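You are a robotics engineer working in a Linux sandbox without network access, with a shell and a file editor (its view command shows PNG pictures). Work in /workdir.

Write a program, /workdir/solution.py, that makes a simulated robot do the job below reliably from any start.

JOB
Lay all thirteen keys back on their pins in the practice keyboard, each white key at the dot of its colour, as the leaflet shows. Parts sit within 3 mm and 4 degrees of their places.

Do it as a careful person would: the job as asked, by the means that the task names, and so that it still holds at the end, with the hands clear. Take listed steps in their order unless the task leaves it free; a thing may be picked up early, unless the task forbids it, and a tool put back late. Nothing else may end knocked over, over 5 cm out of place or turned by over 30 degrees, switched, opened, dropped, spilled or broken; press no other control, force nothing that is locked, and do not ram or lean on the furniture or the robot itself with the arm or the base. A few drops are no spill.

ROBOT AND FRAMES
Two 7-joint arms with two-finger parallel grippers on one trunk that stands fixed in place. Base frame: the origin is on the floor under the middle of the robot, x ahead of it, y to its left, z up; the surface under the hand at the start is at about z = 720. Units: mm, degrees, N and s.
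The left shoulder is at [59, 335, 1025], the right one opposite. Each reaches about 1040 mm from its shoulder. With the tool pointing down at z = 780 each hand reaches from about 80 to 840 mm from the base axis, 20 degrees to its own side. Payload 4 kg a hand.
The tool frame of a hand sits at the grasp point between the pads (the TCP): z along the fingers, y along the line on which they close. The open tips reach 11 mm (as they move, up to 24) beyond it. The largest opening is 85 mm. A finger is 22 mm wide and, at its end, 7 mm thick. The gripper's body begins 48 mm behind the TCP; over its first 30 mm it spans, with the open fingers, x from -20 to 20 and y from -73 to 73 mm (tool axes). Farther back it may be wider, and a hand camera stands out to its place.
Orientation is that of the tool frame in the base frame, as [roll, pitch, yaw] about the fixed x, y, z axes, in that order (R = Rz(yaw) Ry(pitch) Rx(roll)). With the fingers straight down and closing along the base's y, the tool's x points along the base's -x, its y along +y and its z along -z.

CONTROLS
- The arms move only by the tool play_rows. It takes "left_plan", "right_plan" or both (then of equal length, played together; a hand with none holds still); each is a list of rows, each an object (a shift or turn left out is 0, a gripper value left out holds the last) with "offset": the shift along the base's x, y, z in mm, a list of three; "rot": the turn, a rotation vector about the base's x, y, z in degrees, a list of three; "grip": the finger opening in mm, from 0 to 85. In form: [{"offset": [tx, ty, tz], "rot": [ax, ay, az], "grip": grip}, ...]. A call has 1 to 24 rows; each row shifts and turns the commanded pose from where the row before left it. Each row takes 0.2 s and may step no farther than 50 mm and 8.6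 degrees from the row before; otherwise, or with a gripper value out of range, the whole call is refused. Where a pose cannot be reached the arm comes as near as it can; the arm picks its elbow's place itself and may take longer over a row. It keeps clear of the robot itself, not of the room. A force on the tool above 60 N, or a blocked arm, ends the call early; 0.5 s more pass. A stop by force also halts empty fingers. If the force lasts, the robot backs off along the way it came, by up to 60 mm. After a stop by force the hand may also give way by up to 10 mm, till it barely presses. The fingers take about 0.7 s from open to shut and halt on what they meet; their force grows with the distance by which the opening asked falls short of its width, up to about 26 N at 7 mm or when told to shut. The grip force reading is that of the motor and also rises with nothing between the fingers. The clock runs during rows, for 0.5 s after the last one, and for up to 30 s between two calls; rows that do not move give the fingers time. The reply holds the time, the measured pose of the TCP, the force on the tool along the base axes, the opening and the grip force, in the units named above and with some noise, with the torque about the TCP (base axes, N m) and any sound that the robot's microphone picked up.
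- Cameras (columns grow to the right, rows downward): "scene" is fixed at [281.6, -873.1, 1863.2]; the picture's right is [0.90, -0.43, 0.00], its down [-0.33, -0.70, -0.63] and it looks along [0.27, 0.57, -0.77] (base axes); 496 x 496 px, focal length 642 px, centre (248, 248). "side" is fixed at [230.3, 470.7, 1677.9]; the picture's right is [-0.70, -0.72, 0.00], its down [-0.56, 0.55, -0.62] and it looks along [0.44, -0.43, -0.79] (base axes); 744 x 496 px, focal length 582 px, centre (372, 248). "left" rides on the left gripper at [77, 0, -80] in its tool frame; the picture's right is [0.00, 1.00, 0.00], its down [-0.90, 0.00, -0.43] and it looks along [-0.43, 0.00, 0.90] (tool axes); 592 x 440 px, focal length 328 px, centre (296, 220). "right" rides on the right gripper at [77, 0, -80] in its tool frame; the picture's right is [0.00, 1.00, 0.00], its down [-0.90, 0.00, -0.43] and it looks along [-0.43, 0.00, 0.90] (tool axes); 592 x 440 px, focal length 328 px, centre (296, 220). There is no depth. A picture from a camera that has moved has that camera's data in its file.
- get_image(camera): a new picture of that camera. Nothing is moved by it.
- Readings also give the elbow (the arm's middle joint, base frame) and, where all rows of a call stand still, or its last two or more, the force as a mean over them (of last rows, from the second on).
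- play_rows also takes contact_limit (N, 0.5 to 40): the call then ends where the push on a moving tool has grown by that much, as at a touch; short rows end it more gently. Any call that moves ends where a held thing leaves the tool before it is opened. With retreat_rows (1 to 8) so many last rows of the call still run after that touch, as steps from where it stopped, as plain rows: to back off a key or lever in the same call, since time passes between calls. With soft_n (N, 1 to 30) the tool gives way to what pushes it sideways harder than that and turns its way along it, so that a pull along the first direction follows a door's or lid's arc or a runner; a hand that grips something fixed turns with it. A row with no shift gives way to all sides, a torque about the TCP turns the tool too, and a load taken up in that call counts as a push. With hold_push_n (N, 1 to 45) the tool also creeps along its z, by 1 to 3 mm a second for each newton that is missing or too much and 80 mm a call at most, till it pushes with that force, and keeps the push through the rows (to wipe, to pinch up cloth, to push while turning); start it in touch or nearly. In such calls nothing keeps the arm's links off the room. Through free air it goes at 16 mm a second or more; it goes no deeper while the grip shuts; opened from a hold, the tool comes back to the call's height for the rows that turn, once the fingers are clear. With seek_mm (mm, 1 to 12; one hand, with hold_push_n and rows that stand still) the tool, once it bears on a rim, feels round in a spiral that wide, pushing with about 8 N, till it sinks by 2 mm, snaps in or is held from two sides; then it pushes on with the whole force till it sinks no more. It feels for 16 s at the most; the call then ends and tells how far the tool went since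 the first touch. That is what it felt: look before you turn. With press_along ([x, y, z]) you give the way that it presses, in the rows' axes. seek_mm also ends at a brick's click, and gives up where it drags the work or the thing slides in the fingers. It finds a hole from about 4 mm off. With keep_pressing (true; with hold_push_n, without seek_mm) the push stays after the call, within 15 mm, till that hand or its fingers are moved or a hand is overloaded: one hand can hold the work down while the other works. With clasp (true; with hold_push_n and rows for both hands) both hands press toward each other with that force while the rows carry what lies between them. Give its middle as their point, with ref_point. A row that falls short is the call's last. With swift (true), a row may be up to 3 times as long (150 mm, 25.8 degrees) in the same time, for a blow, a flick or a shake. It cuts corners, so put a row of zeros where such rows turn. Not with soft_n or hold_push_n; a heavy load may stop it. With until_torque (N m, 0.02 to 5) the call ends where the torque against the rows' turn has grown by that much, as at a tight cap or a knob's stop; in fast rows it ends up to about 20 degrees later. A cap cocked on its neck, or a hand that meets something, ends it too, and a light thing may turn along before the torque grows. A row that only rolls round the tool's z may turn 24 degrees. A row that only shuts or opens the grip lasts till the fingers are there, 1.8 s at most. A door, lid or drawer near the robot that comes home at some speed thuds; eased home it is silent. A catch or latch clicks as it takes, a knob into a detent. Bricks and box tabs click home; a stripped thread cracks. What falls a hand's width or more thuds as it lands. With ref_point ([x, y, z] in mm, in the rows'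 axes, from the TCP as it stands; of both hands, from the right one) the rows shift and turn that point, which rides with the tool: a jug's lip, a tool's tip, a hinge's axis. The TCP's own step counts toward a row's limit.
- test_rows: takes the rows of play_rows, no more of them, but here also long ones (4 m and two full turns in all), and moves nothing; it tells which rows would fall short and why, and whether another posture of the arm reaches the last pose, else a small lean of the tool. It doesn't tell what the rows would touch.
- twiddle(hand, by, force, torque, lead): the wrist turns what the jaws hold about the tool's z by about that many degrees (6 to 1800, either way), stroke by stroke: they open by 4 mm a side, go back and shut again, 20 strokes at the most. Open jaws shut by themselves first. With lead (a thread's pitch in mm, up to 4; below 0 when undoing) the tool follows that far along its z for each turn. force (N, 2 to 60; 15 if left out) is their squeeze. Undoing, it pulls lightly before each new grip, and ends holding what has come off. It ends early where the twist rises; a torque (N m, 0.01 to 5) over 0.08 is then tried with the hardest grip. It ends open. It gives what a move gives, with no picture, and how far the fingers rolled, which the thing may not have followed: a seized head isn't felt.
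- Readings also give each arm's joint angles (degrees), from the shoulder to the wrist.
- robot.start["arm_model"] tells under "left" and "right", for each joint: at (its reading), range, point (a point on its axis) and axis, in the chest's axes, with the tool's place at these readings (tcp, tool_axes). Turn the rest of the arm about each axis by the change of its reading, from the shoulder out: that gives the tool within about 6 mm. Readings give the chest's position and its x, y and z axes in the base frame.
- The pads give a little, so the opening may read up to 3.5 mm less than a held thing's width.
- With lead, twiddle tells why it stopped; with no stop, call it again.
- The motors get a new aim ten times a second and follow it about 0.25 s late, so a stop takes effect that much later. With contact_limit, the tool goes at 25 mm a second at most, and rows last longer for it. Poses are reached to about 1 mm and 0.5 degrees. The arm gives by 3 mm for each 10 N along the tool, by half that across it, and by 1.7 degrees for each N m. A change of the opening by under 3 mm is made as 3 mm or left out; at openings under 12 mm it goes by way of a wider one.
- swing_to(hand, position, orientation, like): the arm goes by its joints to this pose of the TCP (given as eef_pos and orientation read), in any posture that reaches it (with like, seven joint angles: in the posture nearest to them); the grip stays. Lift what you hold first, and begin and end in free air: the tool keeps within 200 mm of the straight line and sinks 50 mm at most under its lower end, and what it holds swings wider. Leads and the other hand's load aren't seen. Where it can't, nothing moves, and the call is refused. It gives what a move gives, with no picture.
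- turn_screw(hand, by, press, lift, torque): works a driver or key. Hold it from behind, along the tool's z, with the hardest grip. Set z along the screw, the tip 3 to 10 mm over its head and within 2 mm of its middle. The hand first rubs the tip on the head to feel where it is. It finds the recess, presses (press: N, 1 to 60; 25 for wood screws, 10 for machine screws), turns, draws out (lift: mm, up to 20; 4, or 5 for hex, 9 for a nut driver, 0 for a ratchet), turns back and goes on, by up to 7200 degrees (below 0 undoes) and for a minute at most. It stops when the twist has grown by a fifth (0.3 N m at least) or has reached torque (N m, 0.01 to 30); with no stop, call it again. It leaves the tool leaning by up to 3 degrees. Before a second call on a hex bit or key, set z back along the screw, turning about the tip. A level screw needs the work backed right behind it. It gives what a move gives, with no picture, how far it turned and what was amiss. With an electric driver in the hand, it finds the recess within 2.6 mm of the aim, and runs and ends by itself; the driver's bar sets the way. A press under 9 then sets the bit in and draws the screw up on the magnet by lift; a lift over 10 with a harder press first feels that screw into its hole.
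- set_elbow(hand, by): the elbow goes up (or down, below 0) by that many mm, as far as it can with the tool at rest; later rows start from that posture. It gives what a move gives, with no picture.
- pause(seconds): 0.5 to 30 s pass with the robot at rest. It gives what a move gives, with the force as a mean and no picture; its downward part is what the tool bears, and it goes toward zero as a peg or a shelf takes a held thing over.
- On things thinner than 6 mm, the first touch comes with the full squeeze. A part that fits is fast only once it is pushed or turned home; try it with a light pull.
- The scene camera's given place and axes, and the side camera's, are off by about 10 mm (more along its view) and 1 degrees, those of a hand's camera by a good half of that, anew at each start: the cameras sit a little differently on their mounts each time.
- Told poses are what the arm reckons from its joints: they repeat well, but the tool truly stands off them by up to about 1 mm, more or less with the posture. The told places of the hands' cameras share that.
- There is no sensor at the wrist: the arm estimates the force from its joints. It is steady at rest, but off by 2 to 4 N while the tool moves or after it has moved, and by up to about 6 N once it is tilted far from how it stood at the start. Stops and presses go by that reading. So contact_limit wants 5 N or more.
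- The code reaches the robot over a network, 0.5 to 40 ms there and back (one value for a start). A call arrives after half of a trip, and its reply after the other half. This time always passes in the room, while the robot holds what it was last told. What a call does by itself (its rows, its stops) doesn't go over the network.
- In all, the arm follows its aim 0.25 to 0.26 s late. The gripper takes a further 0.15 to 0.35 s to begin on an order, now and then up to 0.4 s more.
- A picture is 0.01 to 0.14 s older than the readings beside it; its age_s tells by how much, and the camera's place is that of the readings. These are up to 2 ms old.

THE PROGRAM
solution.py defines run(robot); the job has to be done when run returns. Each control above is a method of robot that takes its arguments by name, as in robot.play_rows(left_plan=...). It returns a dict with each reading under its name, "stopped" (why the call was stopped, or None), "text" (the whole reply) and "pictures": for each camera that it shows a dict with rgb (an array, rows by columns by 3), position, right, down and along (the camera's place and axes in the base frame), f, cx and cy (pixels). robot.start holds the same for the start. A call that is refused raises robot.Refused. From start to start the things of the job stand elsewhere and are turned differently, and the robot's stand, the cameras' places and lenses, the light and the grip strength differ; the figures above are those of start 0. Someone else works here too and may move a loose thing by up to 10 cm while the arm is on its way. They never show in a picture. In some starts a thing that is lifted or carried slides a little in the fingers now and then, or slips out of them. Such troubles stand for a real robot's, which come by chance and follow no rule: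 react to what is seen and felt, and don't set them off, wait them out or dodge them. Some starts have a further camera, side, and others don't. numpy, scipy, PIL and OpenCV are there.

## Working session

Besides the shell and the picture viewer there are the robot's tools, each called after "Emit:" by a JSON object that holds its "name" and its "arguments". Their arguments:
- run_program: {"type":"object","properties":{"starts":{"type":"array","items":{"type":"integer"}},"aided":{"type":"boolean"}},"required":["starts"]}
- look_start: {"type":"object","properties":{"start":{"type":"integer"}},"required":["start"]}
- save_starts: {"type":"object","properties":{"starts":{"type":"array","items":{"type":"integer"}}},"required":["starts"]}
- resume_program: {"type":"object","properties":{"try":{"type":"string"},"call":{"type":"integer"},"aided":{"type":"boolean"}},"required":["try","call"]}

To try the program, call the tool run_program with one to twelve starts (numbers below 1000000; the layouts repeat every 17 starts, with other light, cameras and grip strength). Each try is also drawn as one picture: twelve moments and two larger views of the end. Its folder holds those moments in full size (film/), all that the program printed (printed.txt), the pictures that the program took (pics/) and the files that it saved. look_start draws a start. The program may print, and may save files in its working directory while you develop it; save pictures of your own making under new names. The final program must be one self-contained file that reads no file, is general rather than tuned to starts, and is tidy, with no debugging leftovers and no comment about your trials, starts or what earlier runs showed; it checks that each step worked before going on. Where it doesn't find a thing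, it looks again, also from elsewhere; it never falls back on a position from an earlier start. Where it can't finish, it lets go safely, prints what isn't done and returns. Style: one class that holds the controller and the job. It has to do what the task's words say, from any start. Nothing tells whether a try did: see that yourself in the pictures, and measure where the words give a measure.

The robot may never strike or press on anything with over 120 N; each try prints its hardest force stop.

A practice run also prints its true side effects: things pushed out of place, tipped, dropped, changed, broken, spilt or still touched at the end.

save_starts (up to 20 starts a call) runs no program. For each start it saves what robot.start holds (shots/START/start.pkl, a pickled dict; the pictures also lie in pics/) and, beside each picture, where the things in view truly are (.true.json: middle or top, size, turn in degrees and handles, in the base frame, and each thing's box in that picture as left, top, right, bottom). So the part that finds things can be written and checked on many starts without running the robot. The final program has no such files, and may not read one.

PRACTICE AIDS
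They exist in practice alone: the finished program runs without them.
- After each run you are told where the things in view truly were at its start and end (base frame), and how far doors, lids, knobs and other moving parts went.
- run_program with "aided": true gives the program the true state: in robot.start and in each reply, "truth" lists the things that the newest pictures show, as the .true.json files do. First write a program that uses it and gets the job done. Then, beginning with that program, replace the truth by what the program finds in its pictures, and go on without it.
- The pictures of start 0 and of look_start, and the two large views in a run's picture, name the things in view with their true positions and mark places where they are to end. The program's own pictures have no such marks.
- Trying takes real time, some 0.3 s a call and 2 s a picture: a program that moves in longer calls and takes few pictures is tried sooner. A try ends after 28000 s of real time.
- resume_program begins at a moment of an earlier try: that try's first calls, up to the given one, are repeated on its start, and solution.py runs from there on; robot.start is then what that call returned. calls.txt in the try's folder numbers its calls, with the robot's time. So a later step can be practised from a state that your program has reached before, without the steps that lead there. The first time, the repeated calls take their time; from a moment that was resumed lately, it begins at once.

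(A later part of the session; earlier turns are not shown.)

```bash
cd /workdir && sed -n 1,420p src/c_job.py
```

```text
# ---------------------------------------------------------------- grasps

def hand_pose(tip, heading, lean):
    """The tool with its fingertips at tip, its camera towards heading, its fingers leaning that way."""
    return pose(*tip, heading, -lean, 180) @ pose(z=-FINGER_TIP)


@cache
def finger_skin(opening):
    """Points on the outside of both fingers and their links, in the tool's axes."""
    inner, across = opening / 2, np.linspace(-FINGER_HALF, FINGER_HALF, 9)
    sides, back = [-FINGER_HALF, FINGER_HALF], FINGER_TIP - np.arange(3, 42, 3)
    one = np.vstack([lattice(across, inner + np.array([0, 4, 8]), [FINGER_TIP]),
                     lattice(sides, inner + np.array([0, 4, 8]), back),
                     lattice(across, inner + np.array([11, 15]), [FINGER_TIP - 5]),
                     lattice(sides, inner + np.array([11, 15]), back[1:]),
                     lattice(sides, inner + np.array([19, 23]), back[6:]),
                     lattice([-18, 0, 18], np.arange(inner, 72, 5), [FINGER_TIP - 52])])
    return np.vstack([one, one * (1, -1, 1)])


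@cache
def hand_skin(opening):
    """The same for the whole hand, with its camera and the wrist."""
    ring = np.exp(2j * np.pi * np.arange(24) / 24)
    rings = [np.c_[radius * ring.real, radius * ring.imag, np.full(24, -back)]
             for back in range(96, 330, 9) for radius in [38 if back < 255 else 57]]
    return np.vstack([finger_skin(opening), lattice([-20, 20], span(60, 6), range(-96, -20, 6)), *rings,
                      lattice(range(65, 91, 5), span(24, 6), [-80]), lattice([72], span(48, 8), [-135])])


def lift_to_clear(points, things, margin):
    """How far the points must rise to stand above all boxes of the things (below 0: their room)."""
    lift = -100.0
    for other in things:
        local, boxes = carried(inverse(other.pose), points), other.shape.boxes
        near = np.all((local > boxes[:, 0].min(0) - (margin, margin, 99)) & (local < boxes[:, 1].max(0) + margin), 1)
        local = local[near][:, None]
        over = np.all((local[..., :2] > boxes[:, 0, :2] - margin) & (local[..., :2] < boxes[:, 1, :2] + margin), 2)
        lift = max(lift, np.max(boxes[:, 1, 2] - local[..., 2], where=over, initial=lift))
    return lift


@cache
def side_grasps(kind, quarter):
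    """The ways to hold a key by its sides. Those that keep a slot in the camera's sight serve to lay it."""
    shape, grasps = SHAPES[kind, quarter], []
    for (x0, y0, z0), (x1, y1, z1) in shape.grips:
        places = np.arange(x0 + 15, min(x1 - 13, shape.guide - 18), 4)
        for x, lean, way, depth in product(places, range(0, 46, 5), (1, -1), (min(12, z1 - z0 - 2), 8)):
            tip = (x, (y0 + y1) / 2, z1 - depth + FINGER_HALF * np.sin(np.radians(lean)))
            cost = 0.08 * abs(x - 15) + 0.1 * abs(lean - 15) + 1.6 * (12 - depth) + 2 * (way < 0)
            sighted = x > -62 and any(12 < way * (slot_x - x) < 70 + lean for slot_x in (0, shape.guide))
            grasps.append((hand_pose(tip, 90 - 90 * way, lean), y1 - y0, cost + 3 * (not sighted), sighted))
    return Record(**dict(zip(("tools", "widths", "costs", "sighted"), map(np.array, zip(*grasps)))))


def rolling_grasps(shape):
    """The ways to roll a fallen key: grasp, width held, roll about its length, sidestep on the way in, cost.

    A key on its side is held by the two ends of its button, so that both fingers stay above it when
    it stands again. A key on its back is tipped onto its side first.
    """
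    if shape.quarter == 2:
        return [(hand_pose((x, 0, shape.height - 7), heading, 0), shape.width, roll, 0, 0.1 * x)
                for x, heading, roll in product((24, 44), (0, 180), (-42, 42))]
    side, ways = shape.quarter - 2, []
    for slant, roll, cost in ((15, 78, 0), (10, 72, 2), (15, 72, 3), (20, 72, 6), (48, 78, 6), (55, 82, 4)):
        angle = np.radians(slant)
        z = shape.height / 2 - 5 + FINGER_HALF * np.sin(angle)
        y = shape.width / 2 + min(FINGER_HALF * np.cos(angle), (shape.height - z) / np.tan(angle))
        heading, lean = (90 * side, -slant) if slant < 45 else (-90 * side, slant)
        ways.append((hand_pose((0, side * y, z), heading, lean), 18, side * roll, 4 * side, cost))
    return ways


def rolled(key, angle):
    """The key's pose after a roll about the middle of its lever."""
    return key.pose @ pose(z=key.shape.height / 2, roll=angle) @ pose(z=-key.shape.height / 2)


# ---------------------------------------------------------------- the job

class KeyboardJob:
    """Moves the arms, keeps track of the frame and the keys, and lays the keys one by one."""

    CARRY = PIN_TOP + 22             # a carried key's underside above the table
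    HOVER = PIN_TOP + 8              # the same, right over its pins
    FULL_REACH = 724                 # from the shoulder to the wrist
    TOUCH = 8                        # N

    def __init__(self, robot):
        self.robot = robot
        self.reading = robot.start
        self.arms = {hand: self.read_arm(hand) for hand in HANDS}
        self.frame = None            # the frame's pose
        self.row = None              # axes along the row in which the frame and the keys lie
        self.border = None           # lines round the part of the table that they first took up
        self.seated = ()             # places whose keys sit on their pins
        self.loose = []              # the other keys, as last seen
        self.lost = 0                # how many keys a whole survey did not find
        self.failures = 0            # since the last key was seated
        self.chance = np.random.default_rng(0)
        self.drops = {}

    # ------------------------------------------------------------ the arms

    def read_arm(self, hand):
        start = self.robot.start
        model = start["arm_model"][hand]
        joints = np.array(model["point"])
        shoulder = np.array([*joints[0, :2], joints[1, 2]])
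        tool = self.measured(hand)
        return Record(shoulder=shoulder @ np.array(start["chest axes"]) + start["chest position"],
                      upper=np.linalg.norm(joints[3] - joints[1]), fore=np.linalg.norm(joints[5] - joints[3]),
                      wrist=np.linalg.norm(model["tcp"] - joints[5]), sense=np.sign(model["axis"][0][2]),
                      mount=inverse(tool) @ camera_pose(start["pictures"][hand]), mount_error=None,
                      aim=tool, parked=False, held=None)

    def measured(self, hand):
        roll, pitch, yaw = self.reading[f"{hand}_orientation"]
        return pose(*self.reading[f"{hand}_eef_pos"], yaw, pitch, roll)

    def opening(self, hand):
        return self.reading[f"{hand}_gripper_width"]

    def wrist_offset(self, hand, tools):
        """From the shoulder to the wrist, for one pose of the tool or many."""
        arm = self.arms[hand]
        return tools[..., :3, 3] - arm.wrist * tools[..., :3, 2] - arm.shoulder

    def twist(self, hand, tools):
        """How far the hand's camera side is turned away from the arm's own direction."""
        return wrapped(bearing(tools[..., :2, 0].T) - bearing(self.wrist_offset(hand, tools).T))

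    def strain(self, hand, tools):
        """A cost for poses near the end of the arm's reach or of its wrist's turn; endless beyond."""
        reach = np.linalg.norm(self.wrist_offset(hand, tools), axis=-1)
        twist = np.abs(self.twist(hand, tools))
        cost = 0.15 * np.maximum(reach - 690, 0) + 0.05 * np.maximum(340 - reach, 0) + 0.1 * np.maximum(twist - 140, 0)
        return np.where((reach < self.FULL_REACH) & (reach > 290) & (twist < 176), cost, np.inf)

    def posture(self, hand, tool):
        """The joint angles that reach the pose with the elbow up."""
        arm, offset = self.arms[hand], self.wrist_offset(hand, tool)
        reach = min(np.linalg.norm(offset), self.FULL_REACH)
        inner = np.arccos((arm.upper ** 2 + reach ** 2 - arm.fore ** 2) / (2 * arm.upper * reach))
        bend = np.degrees(np.arccos((reach ** 2 - arm.upper ** 2 - arm.fore ** 2) / (2 * arm.upper * arm.fore)))
        swing, lift = bearing(offset), np.degrees(np.arccos(unit(offset)[2]) - inner)
        rest = (inverse(pose(yaw=swing, pitch=lift + bend)) @ tool @ pose(yaw=180))[:3, :3]
        roll, flex, spin = Rotation.from_matrix(rest).as_euler("ZYZ", degrees=True)
        if abs(roll) > 90:
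            roll, flex, spin = wrapped(roll + 180), -flex, wrapped(spin + 180)
        return [float(angle) for angle in
                (arm.sense * swing, lift, 0, bend, -arm.sense * roll, flex, -arm.sense * spin)]

    def path(self, hand, start, goal, pace):
        """Poses one row apart. The wrist goes straight and turns the way that its joint allows."""
        arm = self.arms[hand]
        wrists = self.wrist_offset(hand, np.array([start, goal]))
        turn = (self.twist(hand, goal) - self.twist(hand, start) + wrapped(bearing(wrists[1]) - bearing(wrists[0])))
        tilt = step_between(start, pose(yaw=-turn) @ goal) * (0, 0, 0, 1, 1, 1)
        angle = abs(turn) + np.linalg.norm(tilt)
        if np.linalg.norm(step_between(start, goal)[3:]) < 10:
            turn, tilt = 0, step_between(start, goal) * (0, 0, 0, 1, 1, 1)
            angle = np.linalg.norm(tilt)
        lever = arm.wrist * np.radians(np.linalg.norm(tilt) + abs(turn) * np.linalg.norm(start[:2, 2]))
        length = np.linalg.norm(goal[:3, 3] - start[:3, 3]) + (lever if angle > 10 else 0)
        count = int(max(length / pace, angle / 7)) + 1
        poses = []
        for share in np.arange(1, count + 1) / count:
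            tool = pose(yaw=share * turn) @ nudged(start, share * tilt)
            tool[:3, 3] = arm.shoulder + wrists[0] + share * (wrists[1] - wrists[0]) + arm.wrist * tool[:3, 2]
            poses.append(at_height(tool, start[2, 3] + share * (goal[2, 3] - start[2, 3])))
        return poses

    @staticmethod
    def rows(poses):
        return [{"offset": (after[:3, 3] - before[:3, 3]).tolist(),
                 "rot": Rotation.from_matrix(after[:3, :3] @ before[:3, :3].T).as_rotvec(degrees=True).tolist()}
                for before, after in zip(poses, poses[1:])]

    def move(self, hand, *goals, pace=40, grip=None, feel=False):
        """Goes through the goals, and tells whether it got to the last. With feel, a touch stops it."""
        arm = self.arms[hand]
        arm.parked = False
        poses = [arm.aim]
        for goal in goals:
            poses += self.path(hand, poses[-1], goal, 5 if feel else pace)
        poses += poses[-1:] * 2
        rows = self.rows(poses)
        if grip is not None:
            rows[0]["grip"] = float(grip)
        limit = {"contact_limit": self.TOUCH} if feel else {}
        for first in range(0, len(rows), 24):
            self.reading = self.robot.play_rows(**{f"{hand}_plan": rows[first:first + 24]}, **limit)
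            arm.aim = poses[min(first + 24, len(rows))]
            miss = step_between(arm.aim, self.measured(hand))
            if self.reading["stopped"] or np.linalg.norm(miss[:3]) > 6 or np.linalg.norm(miss[3:]) > 3:
                arm.aim = self.measured(hand)
                return False
            arm.aim = nudged(arm.aim, 0.25 * miss)
        return True

    def grip(self, hand, opening):
        self.reading = self.robot.play_rows(**{f"{hand}_plan": [{"grip": float(opening)}, {}, {}]})

    def swing(self, hand, tool):
        """Takes the arm to the pose by its joints, with the elbow up."""
        angles = Rotation.from_matrix(tool[:3, :3]).as_euler("xyz", degrees=True)
        try:
            self.reading = self.robot.swing_to(hand=hand, position=tool[:3, 3].tolist(),
                                               orientation=angles.tolist(), like=self.posture(hand, tool))
        except self.robot.Refused:
            return False
        self.arms[hand].aim = self.measured(hand)
        return not self.reading["stopped"]

    def nearer(self, hand, tool, reach=695):
        """The pose, drawn back towards the shoulder as far as the arm needs."""
        offset, tool = self.wrist_offset(hand, tool), tool.copy()
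        room = np.sqrt(max(reach ** 2 - offset[2] ** 2, 1))
        tool[:2, 3] -= unit(offset[:2]) * max(np.linalg.norm(offset[:2]) - room, 0)
        return tool

    def cramped(self, hand):
        """Whether the elbow or the wrist has wandered far from the posture for this pose."""
        angles = self.reading[f"{hand}_joint angles"]
        return abs(angles[2]) > 55 or abs(angles[4]) > 120

    def travel(self, hand, goal, grip=None):
        """Takes the empty hand up, over everything on the table, and down to the goal."""
        self.park(HANDS[1 - HANDS.index(hand)])
        arm = self.arms[hand]
        safe = TABLE + PIN_TOP + 70
        for _ in range(2):
            rise, sink = (at_height(tool, max(tool[2, 3], safe)) for tool in (arm.aim, goal))
            if self.move(hand, self.nearer(hand, rise, self.FULL_REACH), sink, goal, grip=grip) and not self.cramped(hand):
                return True
            self.move(hand, self.nearer(hand, at_height(arm.aim, max(arm.aim[2, 3], safe + 60)), 650))
            self.swing(hand, self.nearer(hand, at_height(goal, max(goal[2, 3], safe + 60)), 650))
        return self.move(hand, goal, grip=grip)

    def park(self, hand):
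        """Takes a hand out of the way, to its own side."""
        arm = self.arms[hand]
        if arm.parked:
            return
        side = np.sign(arm.shoulder[1])
        home = hand_pose((400, 440 * side, TABLE + 260), 15 * side, 10)
        up = self.nearer(hand, at_height(arm.aim, max(arm.aim[2, 3], TABLE + 200)), self.FULL_REACH)
        if abs(self.twist(hand, arm.aim)) > 90 or not self.move(hand, up, home) or self.cramped(hand):
            self.move(hand, up)
            self.swing(hand, home)
        arm.parked = True

    # ------------------------------------------------------------ looking

    def look(self, hand):
        arm = self.arms[hand]
        picture = self.robot.get_image(camera=hand)["pictures"][hand]
        told = camera_pose(picture)
        tool = told @ inverse(arm.mount)
        known = arm.mount_error is not None
        view = make_view(picture, nudged(told, arm.mount_error) if known else told,
                         [thing(gripper_shape(self.opening(hand), 1.5 if known else 8), tool)])
        view.told, view.tool = told, tool
        return view

    def view_of(self, hand, point, height, lean=25, turn=0):
        """Looks at a point of the table with open jaws, from that height or as near to it as the arm gets."""
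        arm = self.arms[hand]
        heading = bearing(point[:2] - arm.shoulder[:2]) + turn
        tool = hand_pose((0, 0, 0), heading, lean)
        camera = tool @ arm.mount
        tool[:3, 3] += (*point[:2], TABLE) + camera[:3, 2] * height / camera[2, 2] - camera[:3, 3]
        self.travel(hand, self.nearer(hand, tool), grip=85)
        return self.look(hand)

    def hands_for(self, point):
        """The hands that can work at the frame, the nearest to the point first."""
        def distance(hand, to):
            return np.linalg.norm(to[:2] - self.arms[hand].shoulder[:2])

        frame = point if self.frame is None else self.frame[:3, 3]
        nearest = min(HANDS, key=lambda hand: distance(hand, frame))
        able = [hand for hand in HANDS if hand == nearest or distance(hand, frame) < 850]
        return sorted(able, key=lambda hand: distance(hand, point))

    def keyboard(self):
        return thing(frame_shape(self.seated), self.frame)

    def others(self, key):
        return [other for other in self.loose if other is not key]

    def around(self, key):
        return [self.keyboard(), *self.others(key)]

    def frame_in(self, view, guess, shift, spread=ON_TABLE, others=()):
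        """The frame's pose in the view, sought within shift of the guess, or None."""
        frame = thing(frame_shape(self.seated), guess)
        frame = best_of([view], frame, level_poses(guess, shift, shift / 3, max(1.0, shift / 8)), others)
        frame = fit([view], frame, spread, others)
        return frame.pose if frame.score > 0.6 and frame.count >= 25 else None

    def locate_frame(self, hand, near):
        """Looks for the frame from above the place given, wherever in the picture it may lie."""
        known = self.arms[hand].mount_error is not None
        for _ in range(2):
            view = self.view_of(hand, near, 380)
            score, rough = find_frame(view, near, 260, 4, self.seated)
            for turn in (0, 180):
                found = self.frame_in(view, rough @ pose(yaw=turn), 12, ON_TABLE if known else (8, 8, 8, 1, 1, 4))
                if found is not None:
                    self.frame = at_height(levelled(found), TABLE)
                    return True
            if score < 0.15 or np.linalg.norm(rough[:2, 3] - near[:2]) < 40:
                break
            near = rough[:3, 3]
        return False

    def seek_frame(self):
        """Finds the frame where it last was, else from the hints of all cameras, else by a sweep round the robot."""
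        if self.frame is not None and self.locate_frame(self.hands_for(self.frame[:3, 3])[0], self.frame[:3, 3]):
            return True
        self.frame, hints = None, []
        for hand in HANDS:
            self.park(hand)
        for name in self.robot.start["pictures"]:
            if name not in HANDS:
                picture = self.robot.get_image(camera=name)["pictures"][name]
                hints.append(find_frame(make_view(picture, camera_pose(picture)), (450, 0), 750, 8, self.seated))
        places = [where[:3, 3] for score, where in sorted(hints, key=lambda hint: -hint[0]) if score > 0.2]
        places += [carried(pose(yaw=angle), (680, 0, 0)) for angle in (0, -25, 25, -50, 50)]
        return any(self.locate_frame(self.hands_for(place)[0], place)
                   for place in places if 350 < np.linalg.norm(place[:2]) < 950)

    def calibrate(self, hand):
        """Works out how the hand's camera truly sits on its mount, from five views of the frame."""
        shape, first, sights = frame_shape(self.seated), self.frame, []
        values = np.zeros(9)                 # six steps of the camera, then the frame's shift and turn

        def frame_at(values):
            return thing(shape, first @ pose(*values[6:8], 0, values[8]))

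        def errors(values):
            for view, _ in sights:
                view.camera = nudged(view.told, values[:6])
            weight = np.concatenate([edges.weight for _, edges in sights])
            return np.r_[values / (6, 6, 6, 0.7, 0.7, 0.7, 20, 20, 5), misses(sights, frame_at(values).pose) * weight]

        for height, lean, turn in ((290, 25, 0), (235, 25, 35), (205, 45, 0), (235, 25, -35), (235, 8, 0)):
            view = self.view_of(hand, first[:3, 3], height, lean, turn)
            view.camera = nudged(view.told, values[:6])
            steps = lattice(span(12, 2), span(12, 2), span(9, 3), [0], [0], span(1.5, 0.75))
            seen = best_of([view], frame_at(values), nudged(frame_at(values).pose, steps))
            seen = fit([view], seen, (4, 4, 4, 1, 1, 2))
            if seen.score > 0.6:
                sights.append((view, match_edges(view, seen, 2.5)))
                values = optimize.least_squares(errors, values, loss="soft_l1", f_scale=0.5).x
        if len(sights) < 4:
            return False
        for reach in (3, 2.5, 2):
            errors(values)
            sights = [(view, match_edges(view, frame_at(values), reach)) for view, _ in sights]
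            values = optimize.least_squares(errors, values, loss="cauchy", f_scale=0.5).x
        errors(values)
        if min(agreement(view, edges, frame_at(values).pose[None])[0] for view, edges in sights) < 0.55:
            return False
        self.arms[hand].mount_error, self.frame = values[:6], frame_at(values).pose
        return True

    def ready(self, hand):
        """Sees to it that the hand's camera is calibrated."""
        for _ in range(3):
            if self.arms[hand].mount_error is not None or self.calibrate(hand):
                return True
            self.locate_frame(hand, self.frame[:3, 3])
        return False

    def missing(self):
        """The kinds of the keys that are neither seated nor known to lie loose, once for each key."""
        kinds = [kind for place, kind in enumerate(KINDS) if place not in self.seated]
        for key in sorted(self.loose, key=lambda key: key.shape.quarter):
            alike = [kind for kind in kinds if (kind == BLACK) == (key.shape.kind == BLACK)]
            if alike:
                kinds.remove(key.shape.kind if key.shape.kind in alike else alike[0])
        return kinds

    def note_keys(self, view):
        """Strikes out the loose keys that are no longer where the view should show them, and enters new ones."""
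        for key in self.loose:
            seen = fit([view], key, (1.5, 1.5, 0.5, 0.5, 0.3, 1), self.around(key))
            if seen.share > 0.5 and seen.score < 0.65:
                self.loose = self.others(key)
        done = [KINDS[place] for place in self.seated if KINDS[place] != BLACK]
        for key in find_upright_keys(view, [self.keyboard()]):
            on_frame = np.all(np.abs(carried(inverse(self.frame), middle(key))[:2]) < (144, 110))
            if not on_frame and key.shape.kind not in done:
                self.loose = distinct([*self.loose, key])

    def note_fallen_keys(self, hand, view):
        """Looks closely, from three sides, at whatever in the view may be a missing key."""
        known = [thing(KEYS[KINDS[place]], self.frame @ seat(place)) for place in self.seated]
        kinds = {kind == BLACK: kind for kind in self.missing()}.values()
        tried = []
        for rough in find_fallen_keys(view, kinds, known + self.loose):
            black = rough.shape.kind == BLACK
            wanted = {kind for kind in self.missing() if (kind == BLACK) == black}
            if not wanted or len(tried) == 3 or any(coincide(rough, other) for other in tried):
                continue
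            tried.append(rough)
            outward = unit(middle(rough) - self.arms[hand].shoulder) * (1, 1, 0)
            views = [view] + [self.view_of(hand, middle(rough) + side * rough.pose[:3, 1] - 45 * outward, 290)
                              for side in (70, -70)]
            key = locate_fallen_key(views, rough, sorted(wanted))
            if key.merit > 0.65 and not any(coincide(key, other) for other in known + self.loose):
                if key.shape.quarter == 0 and lies_flat(key):
```

```bash
cd /workdir && sed -n 420,900p src/c_job.py
```

```text
                if key.shape.quarter == 0 and lies_flat(key):
                    key.pose = at_height(levelled(key.pose), TABLE)
                self.loose.append(key)

    def search_at(self, point, fallen=True):
        hand = self.hands_for(point)[0]
        if self.ready(hand):
            view = self.view_of(hand, point - 45 * unit(point - self.arms[hand].shoulder), 370)
            self.note_keys(view)
            if fallen and self.missing():
                self.note_fallen_keys(hand, view)

    def search_near(self, point):
        """Looks at a place where something has changed, and round it while a key is missing."""
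        self.search_at(point)
        for shift in ((0, 130, 0), (0, -130, 0), (110, 0, 0), (-110, 0, 0)):
            if len(self.missing()) > self.lost:
                self.search_at(point + self.row[:3, :3] @ shift)

    def survey(self):
        """Looks over the table on both sides of the frame, ever further out, until no key is missing."""
        rounds = [[(0, 260), (0, 460), (0, -320)], [(0, -220), (0, -450), (0, 360), (0, 0), (0, 580)],
                  [(ahead, aside) for ahead in (130, -100) for aside in (470, 230, 0, -230, -450)]]
        for stops in rounds:
            points = [carried(self.row, (ahead, aside, 0)) for ahead, aside in stops]
            for point in sorted(points, key=lambda point: self.arms[self.hands_for(point)[0]].parked):
                if self.missing():
                    self.search_at(point, fallen=stops is not rounds[0] or self.border is not None)
        self.lost = len(self.missing())

    def take_stock(self):
        """Finds all keys, and notes the part of the table that is known to be clear of other things."""
        centre = self.frame[:3, 3]
        askew = (bearing(self.frame[:2, 0]) - bearing(centre) + 45) % 90 - 45
        self.row = pose(*centre, bearing(centre) + askew)
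        self.survey()
        taken = np.vstack([corners(item) for item in (self.keyboard(), *self.loose)])
        self.border = spatial.ConvexHull(taken[:, :2]).equations

    def outside(self, points):
        """How far the points lie beyond that part of the table."""
        return np.max(points[..., :2] @ self.border[:, :2].T + self.border[:, 2], axis=-1)

    # ------------------------------------------------------------ planning

    def drop_height(self, place, grasps):
        """How far above its seat a key must be let go, in each grasp, for the fingers to clear its neighbours."""
        skin, frame = finger_skin(KEYS[KINDS[place]].width + 6), [thing(frame_shape(self.seated), np.eye(4))]
        return np.array([max(lift_to_clear(points, frame, 2.0) + 1.5, 1.0) for points in carried(seat(place) @ grasps, skin)])

    def plan_grasp(self, key, around, goal, extra=0.0):
        """The best hand, grasp and opening to take the key and bring it over the goal, or None."""
        grasps = side_grasps(key.shape.kind, key.shape.quarter)
        options = []
        for hand in HANDS:
            costs = grasps.costs + extra + self.chance.uniform(0, 5 * self.failures, len(grasps.costs))
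            costs += 40 * (hand not in self.hands_for(middle(key)))
            for where in (key.pose, goal):
                costs += self.strain(hand, at_height(where, TABLE + self.CARRY) @ grasps.tools)
                costs += self.strain(hand, where @ grasps.tools)
            options += [(costs[i], hand, i) for i in np.flatnonzero(np.isfinite(costs))]
        near = [other for other in around if gap_between(key, other) < 40]
        for play in (12, 6):
            for cost, hand, i in sorted(options):
                points = carried(key.pose @ grasps.tools[i], finger_skin(grasps.widths[i] + play))
                if points[:, 2].min() > TABLE + 0.5 and lift_to_clear(points, near, 1.5) < -1:
                    return Record(hand=hand, grasp=grasps.tools[i], width=grasps.widths[i], play=play,
                                  sidestep=0, goal=goal, cost=cost)
        return None

    def plan_lay(self, key, around, place):
        """The way to bring an upright key straight to its pins, or None."""
        situation = (place, *self.seated)
        if situation not in self.drops:
            grasps = side_grasps(KINDS[place], 0)
            self.drops[situation] = np.where(grasps.sighted, self.drop_height(place, grasps.tools), np.inf)
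        drops = self.drops[situation]
        return self.plan_grasp(key, around, self.frame @ seat(place),
                               np.where(drops < 22, drops + 2 * np.maximum(drops - 15, 0), np.inf))

    def plan_roll(self, key, around):
        """The way to roll a fallen key towards upright where it lies, or None if there is no room or reach."""
        options = []
        for (grasp, width, roll, sidestep, cost), shift in product(rolling_grasps(key.shape), span(12, 6)):
            goal = put_on_table(key.shape, rolled(thing(key.shape, levelled(key.pose) @ pose(y=shift)), roll))
            tools = np.array([key.pose @ pose(y=sidestep), goal, raised(key.pose, self.CARRY), raised(goal, 50)]) @ grasp
            for hand in self.hands_for(middle(key)):
                total = cost + abs(shift) / 6 + self.strain(hand, tools).sum() + self.chance.uniform(0, 3 * self.failures)
                options.append(Record(hand=hand, grasp=grasp, width=width, play=8, sidestep=sidestep, goal=goal,
                                      roll=roll, cost=total, tools=tools[:2]))
        for plan in sorted((plan for plan in options if np.isfinite(plan.cost)), key=lambda plan: plan.cost):
            points = carried(plan.tools, hand_skin(plan.width + plan.play)).reshape(-1, 3)
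            floor = TABLE + np.where(self.outside(points) > 25, 70, 0)
            body = carried(plan.goal, key.shape.footprint + (0, 0, 1))
            if np.all(points[:, 2] > floor - 1) and lift_to_clear(np.vstack([points, body]), around, 2) < -2:
                return plan
        return None

    def free_spots(self, key, around):
        """Poses for the key on the clear part of the table, apart from all else; the roomiest first."""
        taken = spatial.cKDTree(np.vstack([carried(other.pose, other.shape.footprint) for other in around])[:, :2])
        steps = lattice(span(90, 30), span(640, 8), [0], [0], [0], [0, 180])
        spots = nudged(put_on_table(key.shape, self.row), steps)
        points = carried(spots, key.shape.footprint)
        inside = self.outside(points).max(1) < 4
        spots, room = spots[inside], taken.query(points[inside][..., :2])[0].min(1)
        costs = np.linalg.norm(spots[:, :2, 3] - key.pose[:2, 3], axis=1) / 40 - np.minimum(room, 36)
        return [spots[i] for i in np.argsort(costs) if room[i] > 13]

    def plan_relay(self, key, suits):
        """The way to move the key to a free spot that suits what is to follow, or None."""
        around = self.around(key)
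        for spot in self.free_spots(key, around)[:400]:
            if suits(thing(key.shape, spot), around):
                plan = self.plan_grasp(key, around, spot)
                if plan:
                    return plan
        return None

    def candidates(self, place):
        """The loose keys that may belong to a place: upright ones first, black ones from left to right."""
        kind = KINDS[place]
        way = np.sign(self.frame[:2, 1] @ self.row[:2, 1])
        keys = [key for key in self.loose if key.shape.kind == kind or key.shape.quarter and BLACK not in (kind, key.shape.kind)]
        return sorted(keys, key=lambda key: (key.shape.quarter > 0, -way * middle(key) @ self.row[:3, 1]))

    # ------------------------------------------------------------ handling a key

    def holding(self, hand):
        """Whether a key is still between the fingers."""
        if self.opening(hand) < 6:
            self.arms[hand].held = None
        return self.arms[hand].held is not None

    def take(self, key, plan):
        """Shuts the fingers on a key. A last look on the way down tells whether it still lies there."""
        hand, arm, around = plan.hand, self.arms[plan.hand], self.around(key)
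        above = at_height(key.pose, max(key.pose[2, 3] + 60, TABLE + self.CARRY + 10))
        if not (self.ready(hand) and self.travel(hand, above @ plan.grasp, grip=plan.width + plan.play)):
            return False
        view = self.look(hand)
        seen = fit([view], best_of([view], key, level_poses(key.pose, 5, 2), around), ON_TABLE, around)
        self.loose = self.others(key)
        if seen.score < 0.7:
            return False
        key.pose = seen.pose
        tool, beside = (key.pose @ pose(y=y) @ plan.grasp for y in (-plan.sidestep / 6, plan.sidestep))
        if self.move(hand, raised(beside, 36), pace=25) and self.move(hand, beside, tool, feel=True):
            self.grip(hand, 0)
            if abs(self.opening(hand) - plan.width) < 3.5 or not lies_flat(key) and self.opening(hand) > 8:
                x, _, z, _, pitch, _ = step_between(key.pose @ plan.grasp, self.measured(hand))
                arm.held = thing(key.shape, inverse(nudged(plan.grasp, (x, 0, z, 0, pitch, 0))))
                return True
        self.let_go(hand, plan.width + plan.play)
        return False

    def let_go(self, hand, opening):
        self.grip(hand, opening)
        self.arms[hand].held = None
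        self.move(hand, raised(self.arms[hand].aim, 50), pace=15)

    def bring(self, hand, *poses, **how):
        """Takes the held key through the poses, and tells whether it got there."""
        grasp = inverse(self.arms[hand].held.pose)
        arrived = self.move(hand, *(where @ grasp for where in poses), **how)
        return self.holding(hand) and arrived

    def carry(self, hand, goal):
        """Lifts the held key clear of everything and brings it over the goal."""
        arm = self.arms[hand]
        now = arm.aim @ arm.held.pose
        height = max(TABLE + self.CARRY, now[2, 3] + TABLE + PIN_TOP + 10 - corners(thing(arm.held.shape, now))[:, 2].min())
        return (self.bring(hand, at_height(now, height), pace=20)
                and self.bring(hand, at_height(goal, height), at_height(goal, TABLE + self.CARRY), pace=30))

    def check_hold(self, hand, view):
        """Measures how the key now sits in the fingers, and tells whether it could."""
        held = self.arms[hand].held
        pinch = carried(inverse(held.pose), (0, 0, FINGER_TIP - 6))
        before = thing(about(held.shape, pinch), view.tool @ held.pose @ pose(*pinch))
        seen = fit([view], before, (1.5, 0.7, 1, 0.2, 0.5, 0.5))
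        if seen.score < 0.9:
            slides = nudged(before.pose, lattice(span(20, 1), [-1, 0, 1], span(8, 2), [0], span(14, 2), [0]))
            slid = fit([view], best_of([view], before, slides), (2, 0.7, 2, 0.2, 2, 0.5))
            seen = slid if slid.score > seen.score + 0.05 else seen
        if seen.score > 0.7:
            held.pose = inverse(view.tool) @ seen.pose @ pose(*-pinch)
        return seen.score > 0.7

    def set_down(self, hand, spot):
        """Puts the held key on the table at the spot, and lets it go once it is down."""
        arm = self.arms[hand]
        width = self.opening(hand)
        if self.carry(hand, spot):
            self.check_hold(hand, self.look(hand))
            self.bring(hand, raised(spot, 40), pace=20)
        if self.holding(hand):
            self.bring(hand, put_on_table(arm.held.shape, spot), feel=True)
        self.let_go(hand, width + 8)

    def on_pins(self, place, key):
        """Whether both pins of the place have entered the slots of a key at that pose."""
        mouths = carried(inverse(self.frame) @ key, [(0, 0, 0), (GUIDE_X - PIN_X[place], 0, 0)])
        pins = [(PIN_X[place], PIN_Y[place]), (GUIDE_X, PIN_Y[place])]
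        return np.all(np.abs(mouths[:, :2] - pins) < (6, 4)) and np.all(mouths[:, 2] < (PIN_TOP - 7, GUIDE_TOP - 4))

    def lower_onto_pins(self, hand, place):
        """Lowers the held key over its two pins, and tells whether they went in."""
        arm = self.arms[hand]
        for _ in range(3):
            if not self.carry(hand, self.frame @ seat(place)):
                return False
            view = self.look(hand)
            if not self.check_hold(hand, view):
                return False
            key = thing(arm.held.shape, view.tool @ arm.held.pose)
            found = self.frame_in(view, self.frame, 3, (1.5, 1.5, 0.5, 0.1, 0.1, 0.3), [key])
            drop = self.drop_height(place, inverse(arm.held.pose)[None])[0]
            if found is None or drop > 25:
                return False
            self.frame = at_height(levelled(found), TABLE)
            goal = self.frame @ seat(place)
            if self.bring(hand, at_height(goal, TABLE + self.HOVER), pace=10):
                self.bring(hand, raised(goal, drop), feel=True)
            if not self.holding(hand):
                return False
            view = self.look(hand)
            if self.check_hold(hand, view) and self.on_pins(place, view.tool @ arm.held.pose):
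                return True
        return False

    def sits(self, view, place):
        """Whether the view shows the right key home on the pins of a place."""
        nominal = thing(KEYS[KINDS[place]], self.frame @ seat(place))
        around = [thing(frame_shape(tuple(other for other in self.seated if other != place)), self.frame)]
        seen = fit([view], nominal, (0.7, 0.7, 2, 0.5, 1.5, 0.7), around)
        error = step_between(nominal.pose, seen.pose)
        return seen.score > 0.75 and np.all(np.abs(error) < (3, 2.5, 4, 4, 2.5, 2)) and not 28 < dot_error(view, seen) < np.inf

    def inspect(self, places):
        """Looks at the frame and keeps as seated only those of the places whose keys are seen to be home."""
        hand = min(self.hands_for(self.frame[:3, 3]), key=lambda hand: self.arms[hand].parked)
        doubtful = list(places)
        for height, aside in ((330, 0), (290, -40)):
            if doubtful and self.ready(hand):
                view = self.view_of(hand, carried(self.frame, (0, aside, 0)) - 35 * self.row[:3, 0], height)
                found = self.frame_in(view, self.frame, 4)
                if found is None and not self.seek_frame():
                    return False
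                self.frame = self.frame if found is None else found
                doubtful = [place for place in doubtful if not self.sits(view, place)]
        self.seated = tuple(sorted({*self.seated, *places} - {*doubtful}))
        return not doubtful

    def lay(self, key, plan, place):
        """Takes a key to its pins. One that will not go on is put back where it was."""
        hand = plan.hand
        if not self.take(key, plan):
            return False
        if self.lower_onto_pins(hand, place):
            self.let_go(hand, plan.width + 6)
        elif self.holding(hand):
            self.set_down(hand, key.pose)
            self.seek_frame()
            return False
        over_frame = np.all(np.abs(carried(inverse(self.frame), self.measured(hand)[:3, 3])[:2]) < (144, 110))
        return over_frame and self.inspect([place])

    def relay(self, key, plan):
        """Moves a key to another spot on the table."""
        if not self.take(key, plan):
            return False
        self.set_down(plan.hand, plan.goal)
        return True

    def roll(self, key, plan):
        """Lifts a fallen key a little, rolls it about its length and sets it down again."""
        hand = plan.hand
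        if not self.take(key, plan):
            return False
        shift = plan.goal[:3, 3] - rolled(key, plan.roll)[:3, 3]
        turning = [raised(pose(*share * shift) @ rolled(key, share * plan.roll), 12) for share in np.linspace(0, 1, 14)]
        done = self.bring(hand, *turning, pace=8) and self.bring(hand, plan.goal, feel=True)
        if self.holding(hand) and not done:
            now = self.arms[hand].aim @ self.arms[hand].held.pose
            self.bring(hand, put_on_table(key.shape, now), feel=True)
        self.let_go(hand, plan.width + plan.play)
        return done

    # ------------------------------------------------------------ the whole job

    def next_action(self):
        """What to do next: a key that lies on something goes to the table; else the first open place is served."""
        for key in self.loose:
            plan = None if lies_flat(key) else self.plan_relay(key, lambda moved, around: True)
            if plan:
                return self.relay, key, plan
        for place in (place for place in range(len(NOTES)) if place not in self.seated):
            for key in filter(lies_flat, self.candidates(place)):
                if key.shape.quarter:
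                    action, planner = self.roll, self.plan_roll
                else:
                    action, planner = partial(self.lay, place=place), partial(self.plan_lay, place=place)
                plan = planner(key, self.around(key))
                if plan is None:
                    action, plan = self.relay, self.plan_relay(key, planner)
                if plan:
                    return action, key, plan
        return None

    def act(self, action, key, plan):
        """Does one action, and looks for the key afterwards unless it has ended on its pins."""
        before = len(self.seated)
        done = action(key, plan)
        self.failures = 0 if len(self.seated) > before else self.failures + (not done)
        if len(self.seated) == before and self.frame is not None:
            self.search_near(self.measured(plan.hand)[:3, 3] if done or not self.arms[plan.hand].parked else middle(key))
            if len(self.missing()) > self.lost:
                self.survey()

    def work(self):
        if not self.seek_frame():
            return
        self.take_stock()
        fresh_looks = 0
        for _ in range(5 * len(NOTES)):
            if len(self.seated) == len(NOTES) and self.inspect(self.seated):
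                return
            step = None if self.frame is None else self.next_action()
            if step:
                self.act(*step)
            elif fresh_looks < 2 and self.seek_frame():
                fresh_looks += 1
                self.inspect(self.seated)
                self.loose = []
                self.survey()
            else:
                return

    def run(self):
        try:
            self.work()
        finally:
            for hand in HANDS:
                self.park(hand)
            left = [note for place, note in enumerate(NOTES) if place not in self.seated]
            print("Not laid on their pins: " + ", ".join(left) if left else "All thirteen keys sit on their pins.")


def run(robot):
    KeyboardJob(robot).run()
```

```bash
cd /workdir && cat src/dev.py && cat off.py && cat lay17.py && ls runs tmp && nproc
```

```text
# ---- development logging (not part of the final program)
import pickle as _pk, functools as _ft, time as _time
np.set_printoptions(precision=2, suppress=True, linewidth=170)
def _fmt(v):
    if isinstance(v, np.ndarray) and v.shape == (4, 4):
        e = Rotation.from_matrix(v[:3, :3]).as_euler('xyz', degrees=True)
        return '<%.1f %.1f %.1f|%.1f %.1f %.1f>' % (*v[:3, 3], *e)
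    if isinstance(v, Record):
        if hasattr(v, 'rgb'): return 'view%s' % getattr(v, 'n', '')
        if hasattr(v, 'grasp'): return 'plan(%s c=%.1f tip=%s %s)' % (v.hand, v.cost, fingertip(v.grasp).round(0), _fmt(v.grasp).split('|')[1])
        if hasattr(v, 'shape'): return '%s%s%s' % (getattr(v.shape, 'kind', 'frame'), _fmt(v.pose), ' s=%.2f n=%d' % (v.score, v.count) if hasattr(v, 'count') else '')
    if isinstance(v, dict): return '{}'
    if isinstance(v, (list, tuple)): return '[' + ' '.join(_fmt(x) for x in v[:3]) + ']'
    if isinstance(v, (float, np.floating)): return '%.2f' % v
    return str(v)
class _Rec:
    def __init__(s, r): s.r = r; s.start = r.start; s.Refused = r.Refused; s.n = 0; s.log = []; s.truth = None
    def __getattr__(s, name):
        def call(**kw):
            try: out = getattr(s.r, name)(**kw)
            except s.Refused as e:
                print('   REFUSED', name, e); s.log.append((name, kw, None)); raise
            s.n += 1; s.log.append((name, kw, out))
            if out.get('stopped'): print('   STOP #%d' % s.n, out['stopped'][:110])
            for l in out['text'].split('\n'):
                if any(w in l.lower() for w in ('sound', 'heard', 'thud', 'click', 'microph')): print('   SOUND #%d' % s.n, l[:150])
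            return out
        return call
_last = {}
_fit0 = fit
def fit(*a, **k):
    _last['fit'] = r = _fit0(*a, **k); return r
def _wrap(name, extra=None, only_false=False):
    if not hasattr(KeyboardJob, name): return
    f = getattr(KeyboardJob, name)
    @_ft.wraps(f)
    def g(self, *a, **k):
        r = f(self, *a, **k)
        if only_false and r: return r
        print('#%d t%.0f %s(%s) -> %s %s' % (self.robot.n, self.reading['time'], name, ', '.join(_fmt(x) for x in a[:2]), _fmt(r), extra(self, a, r) if extra else ''))
        return r
    setattr(KeyboardJob, name, g)
_sc = lambda s, a, r: 's=%.2f n=%d' % (_last['fit'].score, _last['fit'].count)
_look0 = KeyboardJob.look
def _look(self, hand):
    v = _look0(self, hand); v.n = self.robot.n; return v
KeyboardJob.look = _look
_wrap('move', lambda s, a, r: 'at %s q=%s F=%s' % (_fmt(s.measured(a[0])), s.reading[a[0] + '_joint angles'], s.reading[a[0] + '_ft_force']), True)
_wrap('swing'); _wrap('locate_frame', lambda s, a, r: _fmt(s.frame)); _wrap('frame_in', _sc)
_wrap('calibrate', lambda s, a, r: '%s %s' % (s.arms[a[0]].mount_error, _fmt(s.frame)))
_wrap('survey', lambda s, a, r: ' '.join('%s(%.0f,%.0f,%.0f)' % (k.shape.kind, *middle(k)[:2], bearing(k.pose[:2, 0])) for k in s.loose))
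_wrap('plan_pick'); _wrap('pick', lambda s, a, r: _sc(s, a, r) + ' w=%.1f q=%s' % (s.opening(a[1].hand), s.reading[a[1].hand + '_joint angles']))
_wrap('check_hold', lambda s, a, r: _sc(s, a, r) + ' w=%.1f F=%s' % (s.opening(a[0]), s.reading[a[0] + '_ft_force']))
_wrap('drop_height'); _wrap('lay'); _wrap('seat_error', _sc); _wrap('fill')
for _n in EXTRA: _wrap(_n)
def run(robot):
    rec = _Rec(robot); t0 = _time.time()
    try: KeyboardJob(rec).run()
    except Exception:
        import traceback; print(traceback.format_exc())
    finally:
        print('real %.0f s, cpu %.0f s' % (_time.time() - t0, _time.process_time()))
        if not hasattr(robot, 'replay'):
            _pk.dump([(n, k, o and {x: y for x, y in o.items() if x not in ('pictures', 'text', 'truth')}) for n, k, o in [('start', {}, rec.start)] + rec.log], open('log.pkl', 'wb'))
"""offline helpers: load a run's pictures"""
import json, glob, os, pickle, runpy, types, numpy as np, cv2
from PIL import Image
np.set_printoptions(precision=2, suppress=True, linewidth=170)
def lib():
    src = ''.join(open('/workdir/src/'+f).read() for f in ('a_model.py','b_vision.py','c_job.py'))
    m = types.ModuleType('sol'); exec(compile(src,'sol','exec'), m.__dict__); return m
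S = lib()
def pic(fn):
    d = json.load(open(fn[:-4]+'.json')); d['rgb'] = np.array(Image.open(fn).convert('RGB')); return d
def pics(run):
    """call number -> (camera, picture)"""
    run = glob.glob('/workdir/runs/%s*'%run)[0]
    calls = [l.split() for l in open(run+'/calls.txt')]
    nums = [int(c[0]) for c in calls if c[-1]=='get_image']
    files = sorted((f for f in glob.glob(run+'/pics/*.png') if not os.path.basename(f).startswith('000')), key=lambda f:int(os.path.basename(f).split('_')[0]))
    nums = nums[-len(files):]
    return {n:f for n,f in zip(nums,files)}
def log(run):
    return pickle.load(open(glob.glob('/workdir/runs/%s*'%run)[0]+'/log.pkl','rb'))
MOUNT = None
def mount():
    st = pickle.load(open('/workdir/shots/0/start.pkl','rb'))
    r,p,y = st['left_orientation']
    return S.inverse(S.pose(*st['left_eef_pos'],y,p,r)) @ S.camera_pose(st['pictures']['left'])
MOUNT = mount()
def view(fn, err=None, opening=85):
    p = pic(fn); told = S.camera_pose(p); tool = told @ S.inverse(MOUNT)
    v = S.make_view(p, told if err is None else S.nudged(told, np.array(err,float)), [S.thing(S.gripper_shape(opening, 8 if err is None else 1.5), tool)])
    v.tool = tool; v.told = told; v.raw = p['rgb']; return v
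def fmt(v):
    e = S.Rotation.from_matrix(v[:3, :3]).as_euler('xyz', degrees=True)
    return '<%.1f %.1f %.1f|%.1f %.1f %.1f>' % (*v[:3, 3], *e)
def draw(v, items, sc=2):
    im = cv2.resize(v.raw, None, fx=sc, fy=sc, interpolation=cv2.INTER_CUBIC)
    for it in items:
        e = S.edges_in_sight(v, it, [o for o in items if o is not it])
        px, nr = S.edge_pixels(v, e, it.pose)
        for p,s in zip(px, S.edge_strength(v, e, px, nr)):
            cv2.circle(im, tuple(int(round(x*16)) for x in (p+0.5)*sc-0.5), 20, (0,255,0) if s>3 else (255,0,255), -1, cv2.LINE_AA, 4)
    return im
from off import *
import sys,time
def layout(s):
    lists=[[t for t in json.load(open(f))['things']] for f in glob.glob(f'/workdir/shots/{s}/pics/*.true.json')]
    lists.sort(key=lambda l:-len(l)); idn=lambda t:(t['name'],tuple(t['centre']))
    m=list(lists[0])
    for l in lists[1:]:
        for i,t in enumerate(l):
            ids=[idn(x) for x in m]
            if idn(t) not in ids:
                m.insert(ids.index(idn(l[i-1]))+1 if i else 0,t)
    fr=[t for t in m if t['name']=='keyboard frame'][0]
    W=[t for t in m if t['name']=='white key']; B=[t for t in m if t['name']=='black key']
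    keys=[]
    for kind,t in list(zip(S.WHITES,W))+[('black',t) for t in B]:
        sh=S.KEYS[kind]; k=S.thing(sh,S.pose(*t['centre'][:2],720,t['yaw']+90)); 
        k.pose=k.pose@S.pose(*-(S.middle(S.thing(sh,np.eye(4)))*(1,1,0))); k.merit=1; keys.append(k)
    return S.pose(*fr['centre'][:2],720,fr['yaw']+90),keys,[t for t in m if 'key' not in t['name']]
def job(s):
    r=types.SimpleNamespace(start=pickle.load(open(f'/workdir/shots/{s}/start.pkl','rb')))
    J=S.KeyboardJob(r); J.frame,J.loose,J.foreign=layout(s); J.survey=lambda:None; J.take_stock(); return J
if __name__=='__main__':
  for s in map(int,sys.argv[1:]):
    J=job(s); t=time.time()
    out=[]
    for f in J.foreign:
        c=S.carried(S.pose(*f['centre'],f['yaw']),S.lattice(*[np.linspace(-a/2,a/2,7) for a in f['size'][:2]],[0]))
        out.append('%s %.0f h%.0f pk%.0f'%(f['name'].split()[-1],J.outside(c).min(),f['foot_top_z'][1]-720,min(np.linalg.norm(c[:,:2]-(400,y),axis=1).min() for y in (440,-440))))
    print('layout',s,len(J.loose),fmt(J.frame),J.hands_for(J.frame[:3,3]),'|',', '.join(out))
    line=[]; fall=[]
    for place in range(13):
        if not J.candidates(place): J.seated+=(place,); continue
        key=J.candidates(place)[0]
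        r=''
        for q in (1,3):
            sh=S.SHAPES[key.shape.kind,q]; f=S.thing(sh,S.put_on_table(sh,key.pose@S.pose(y=4*(q-2))))
            J.loose=J.others(key)+[f]
            p=J.plan_roll(f,J.around(f))
            r+= 'r' if p else 'M' if J.plan_relay(f,J.plan_roll) else 'X'
            J.loose=J.others(f)+[key]
        fall.append(r)
        p=J.plan_lay(key,J.around(key),place); tag=''
        if p is None:
            pl=lambda k,a:J.plan_lay(k,a,place)
            p=J.plan_relay(key,pl); tag='RELAY'
            if p: key.pose=p.goal; p=pl(key,J.around(key))
        line.append('%s%s'%(tag,'NONE' if p is None else '%s%.0f/%d'%(p.hand[0],p.cost,p.play)))
        J.loose=J.others(key); J.seated+=(place,)
    print('    ',' '.join(line)); print('    ',' '.join(fall),'%.0fs'%(time.time()-t),flush=True)
runs:
002_start0
003_start0
004_start0
005_start0
006_start0
007_start0
008_start0
009_start0
010_start0

tmp:
a.png
m.png
m2.png
p1.txt
p2.txt
par.json
poses.pkl
poses2.pkl
t3.py
t4.py
t5.py
t6.py
t7.py
t8.py
t9.py
v83.png
v85.png
v87.png
v89.png
x1.py
2
```

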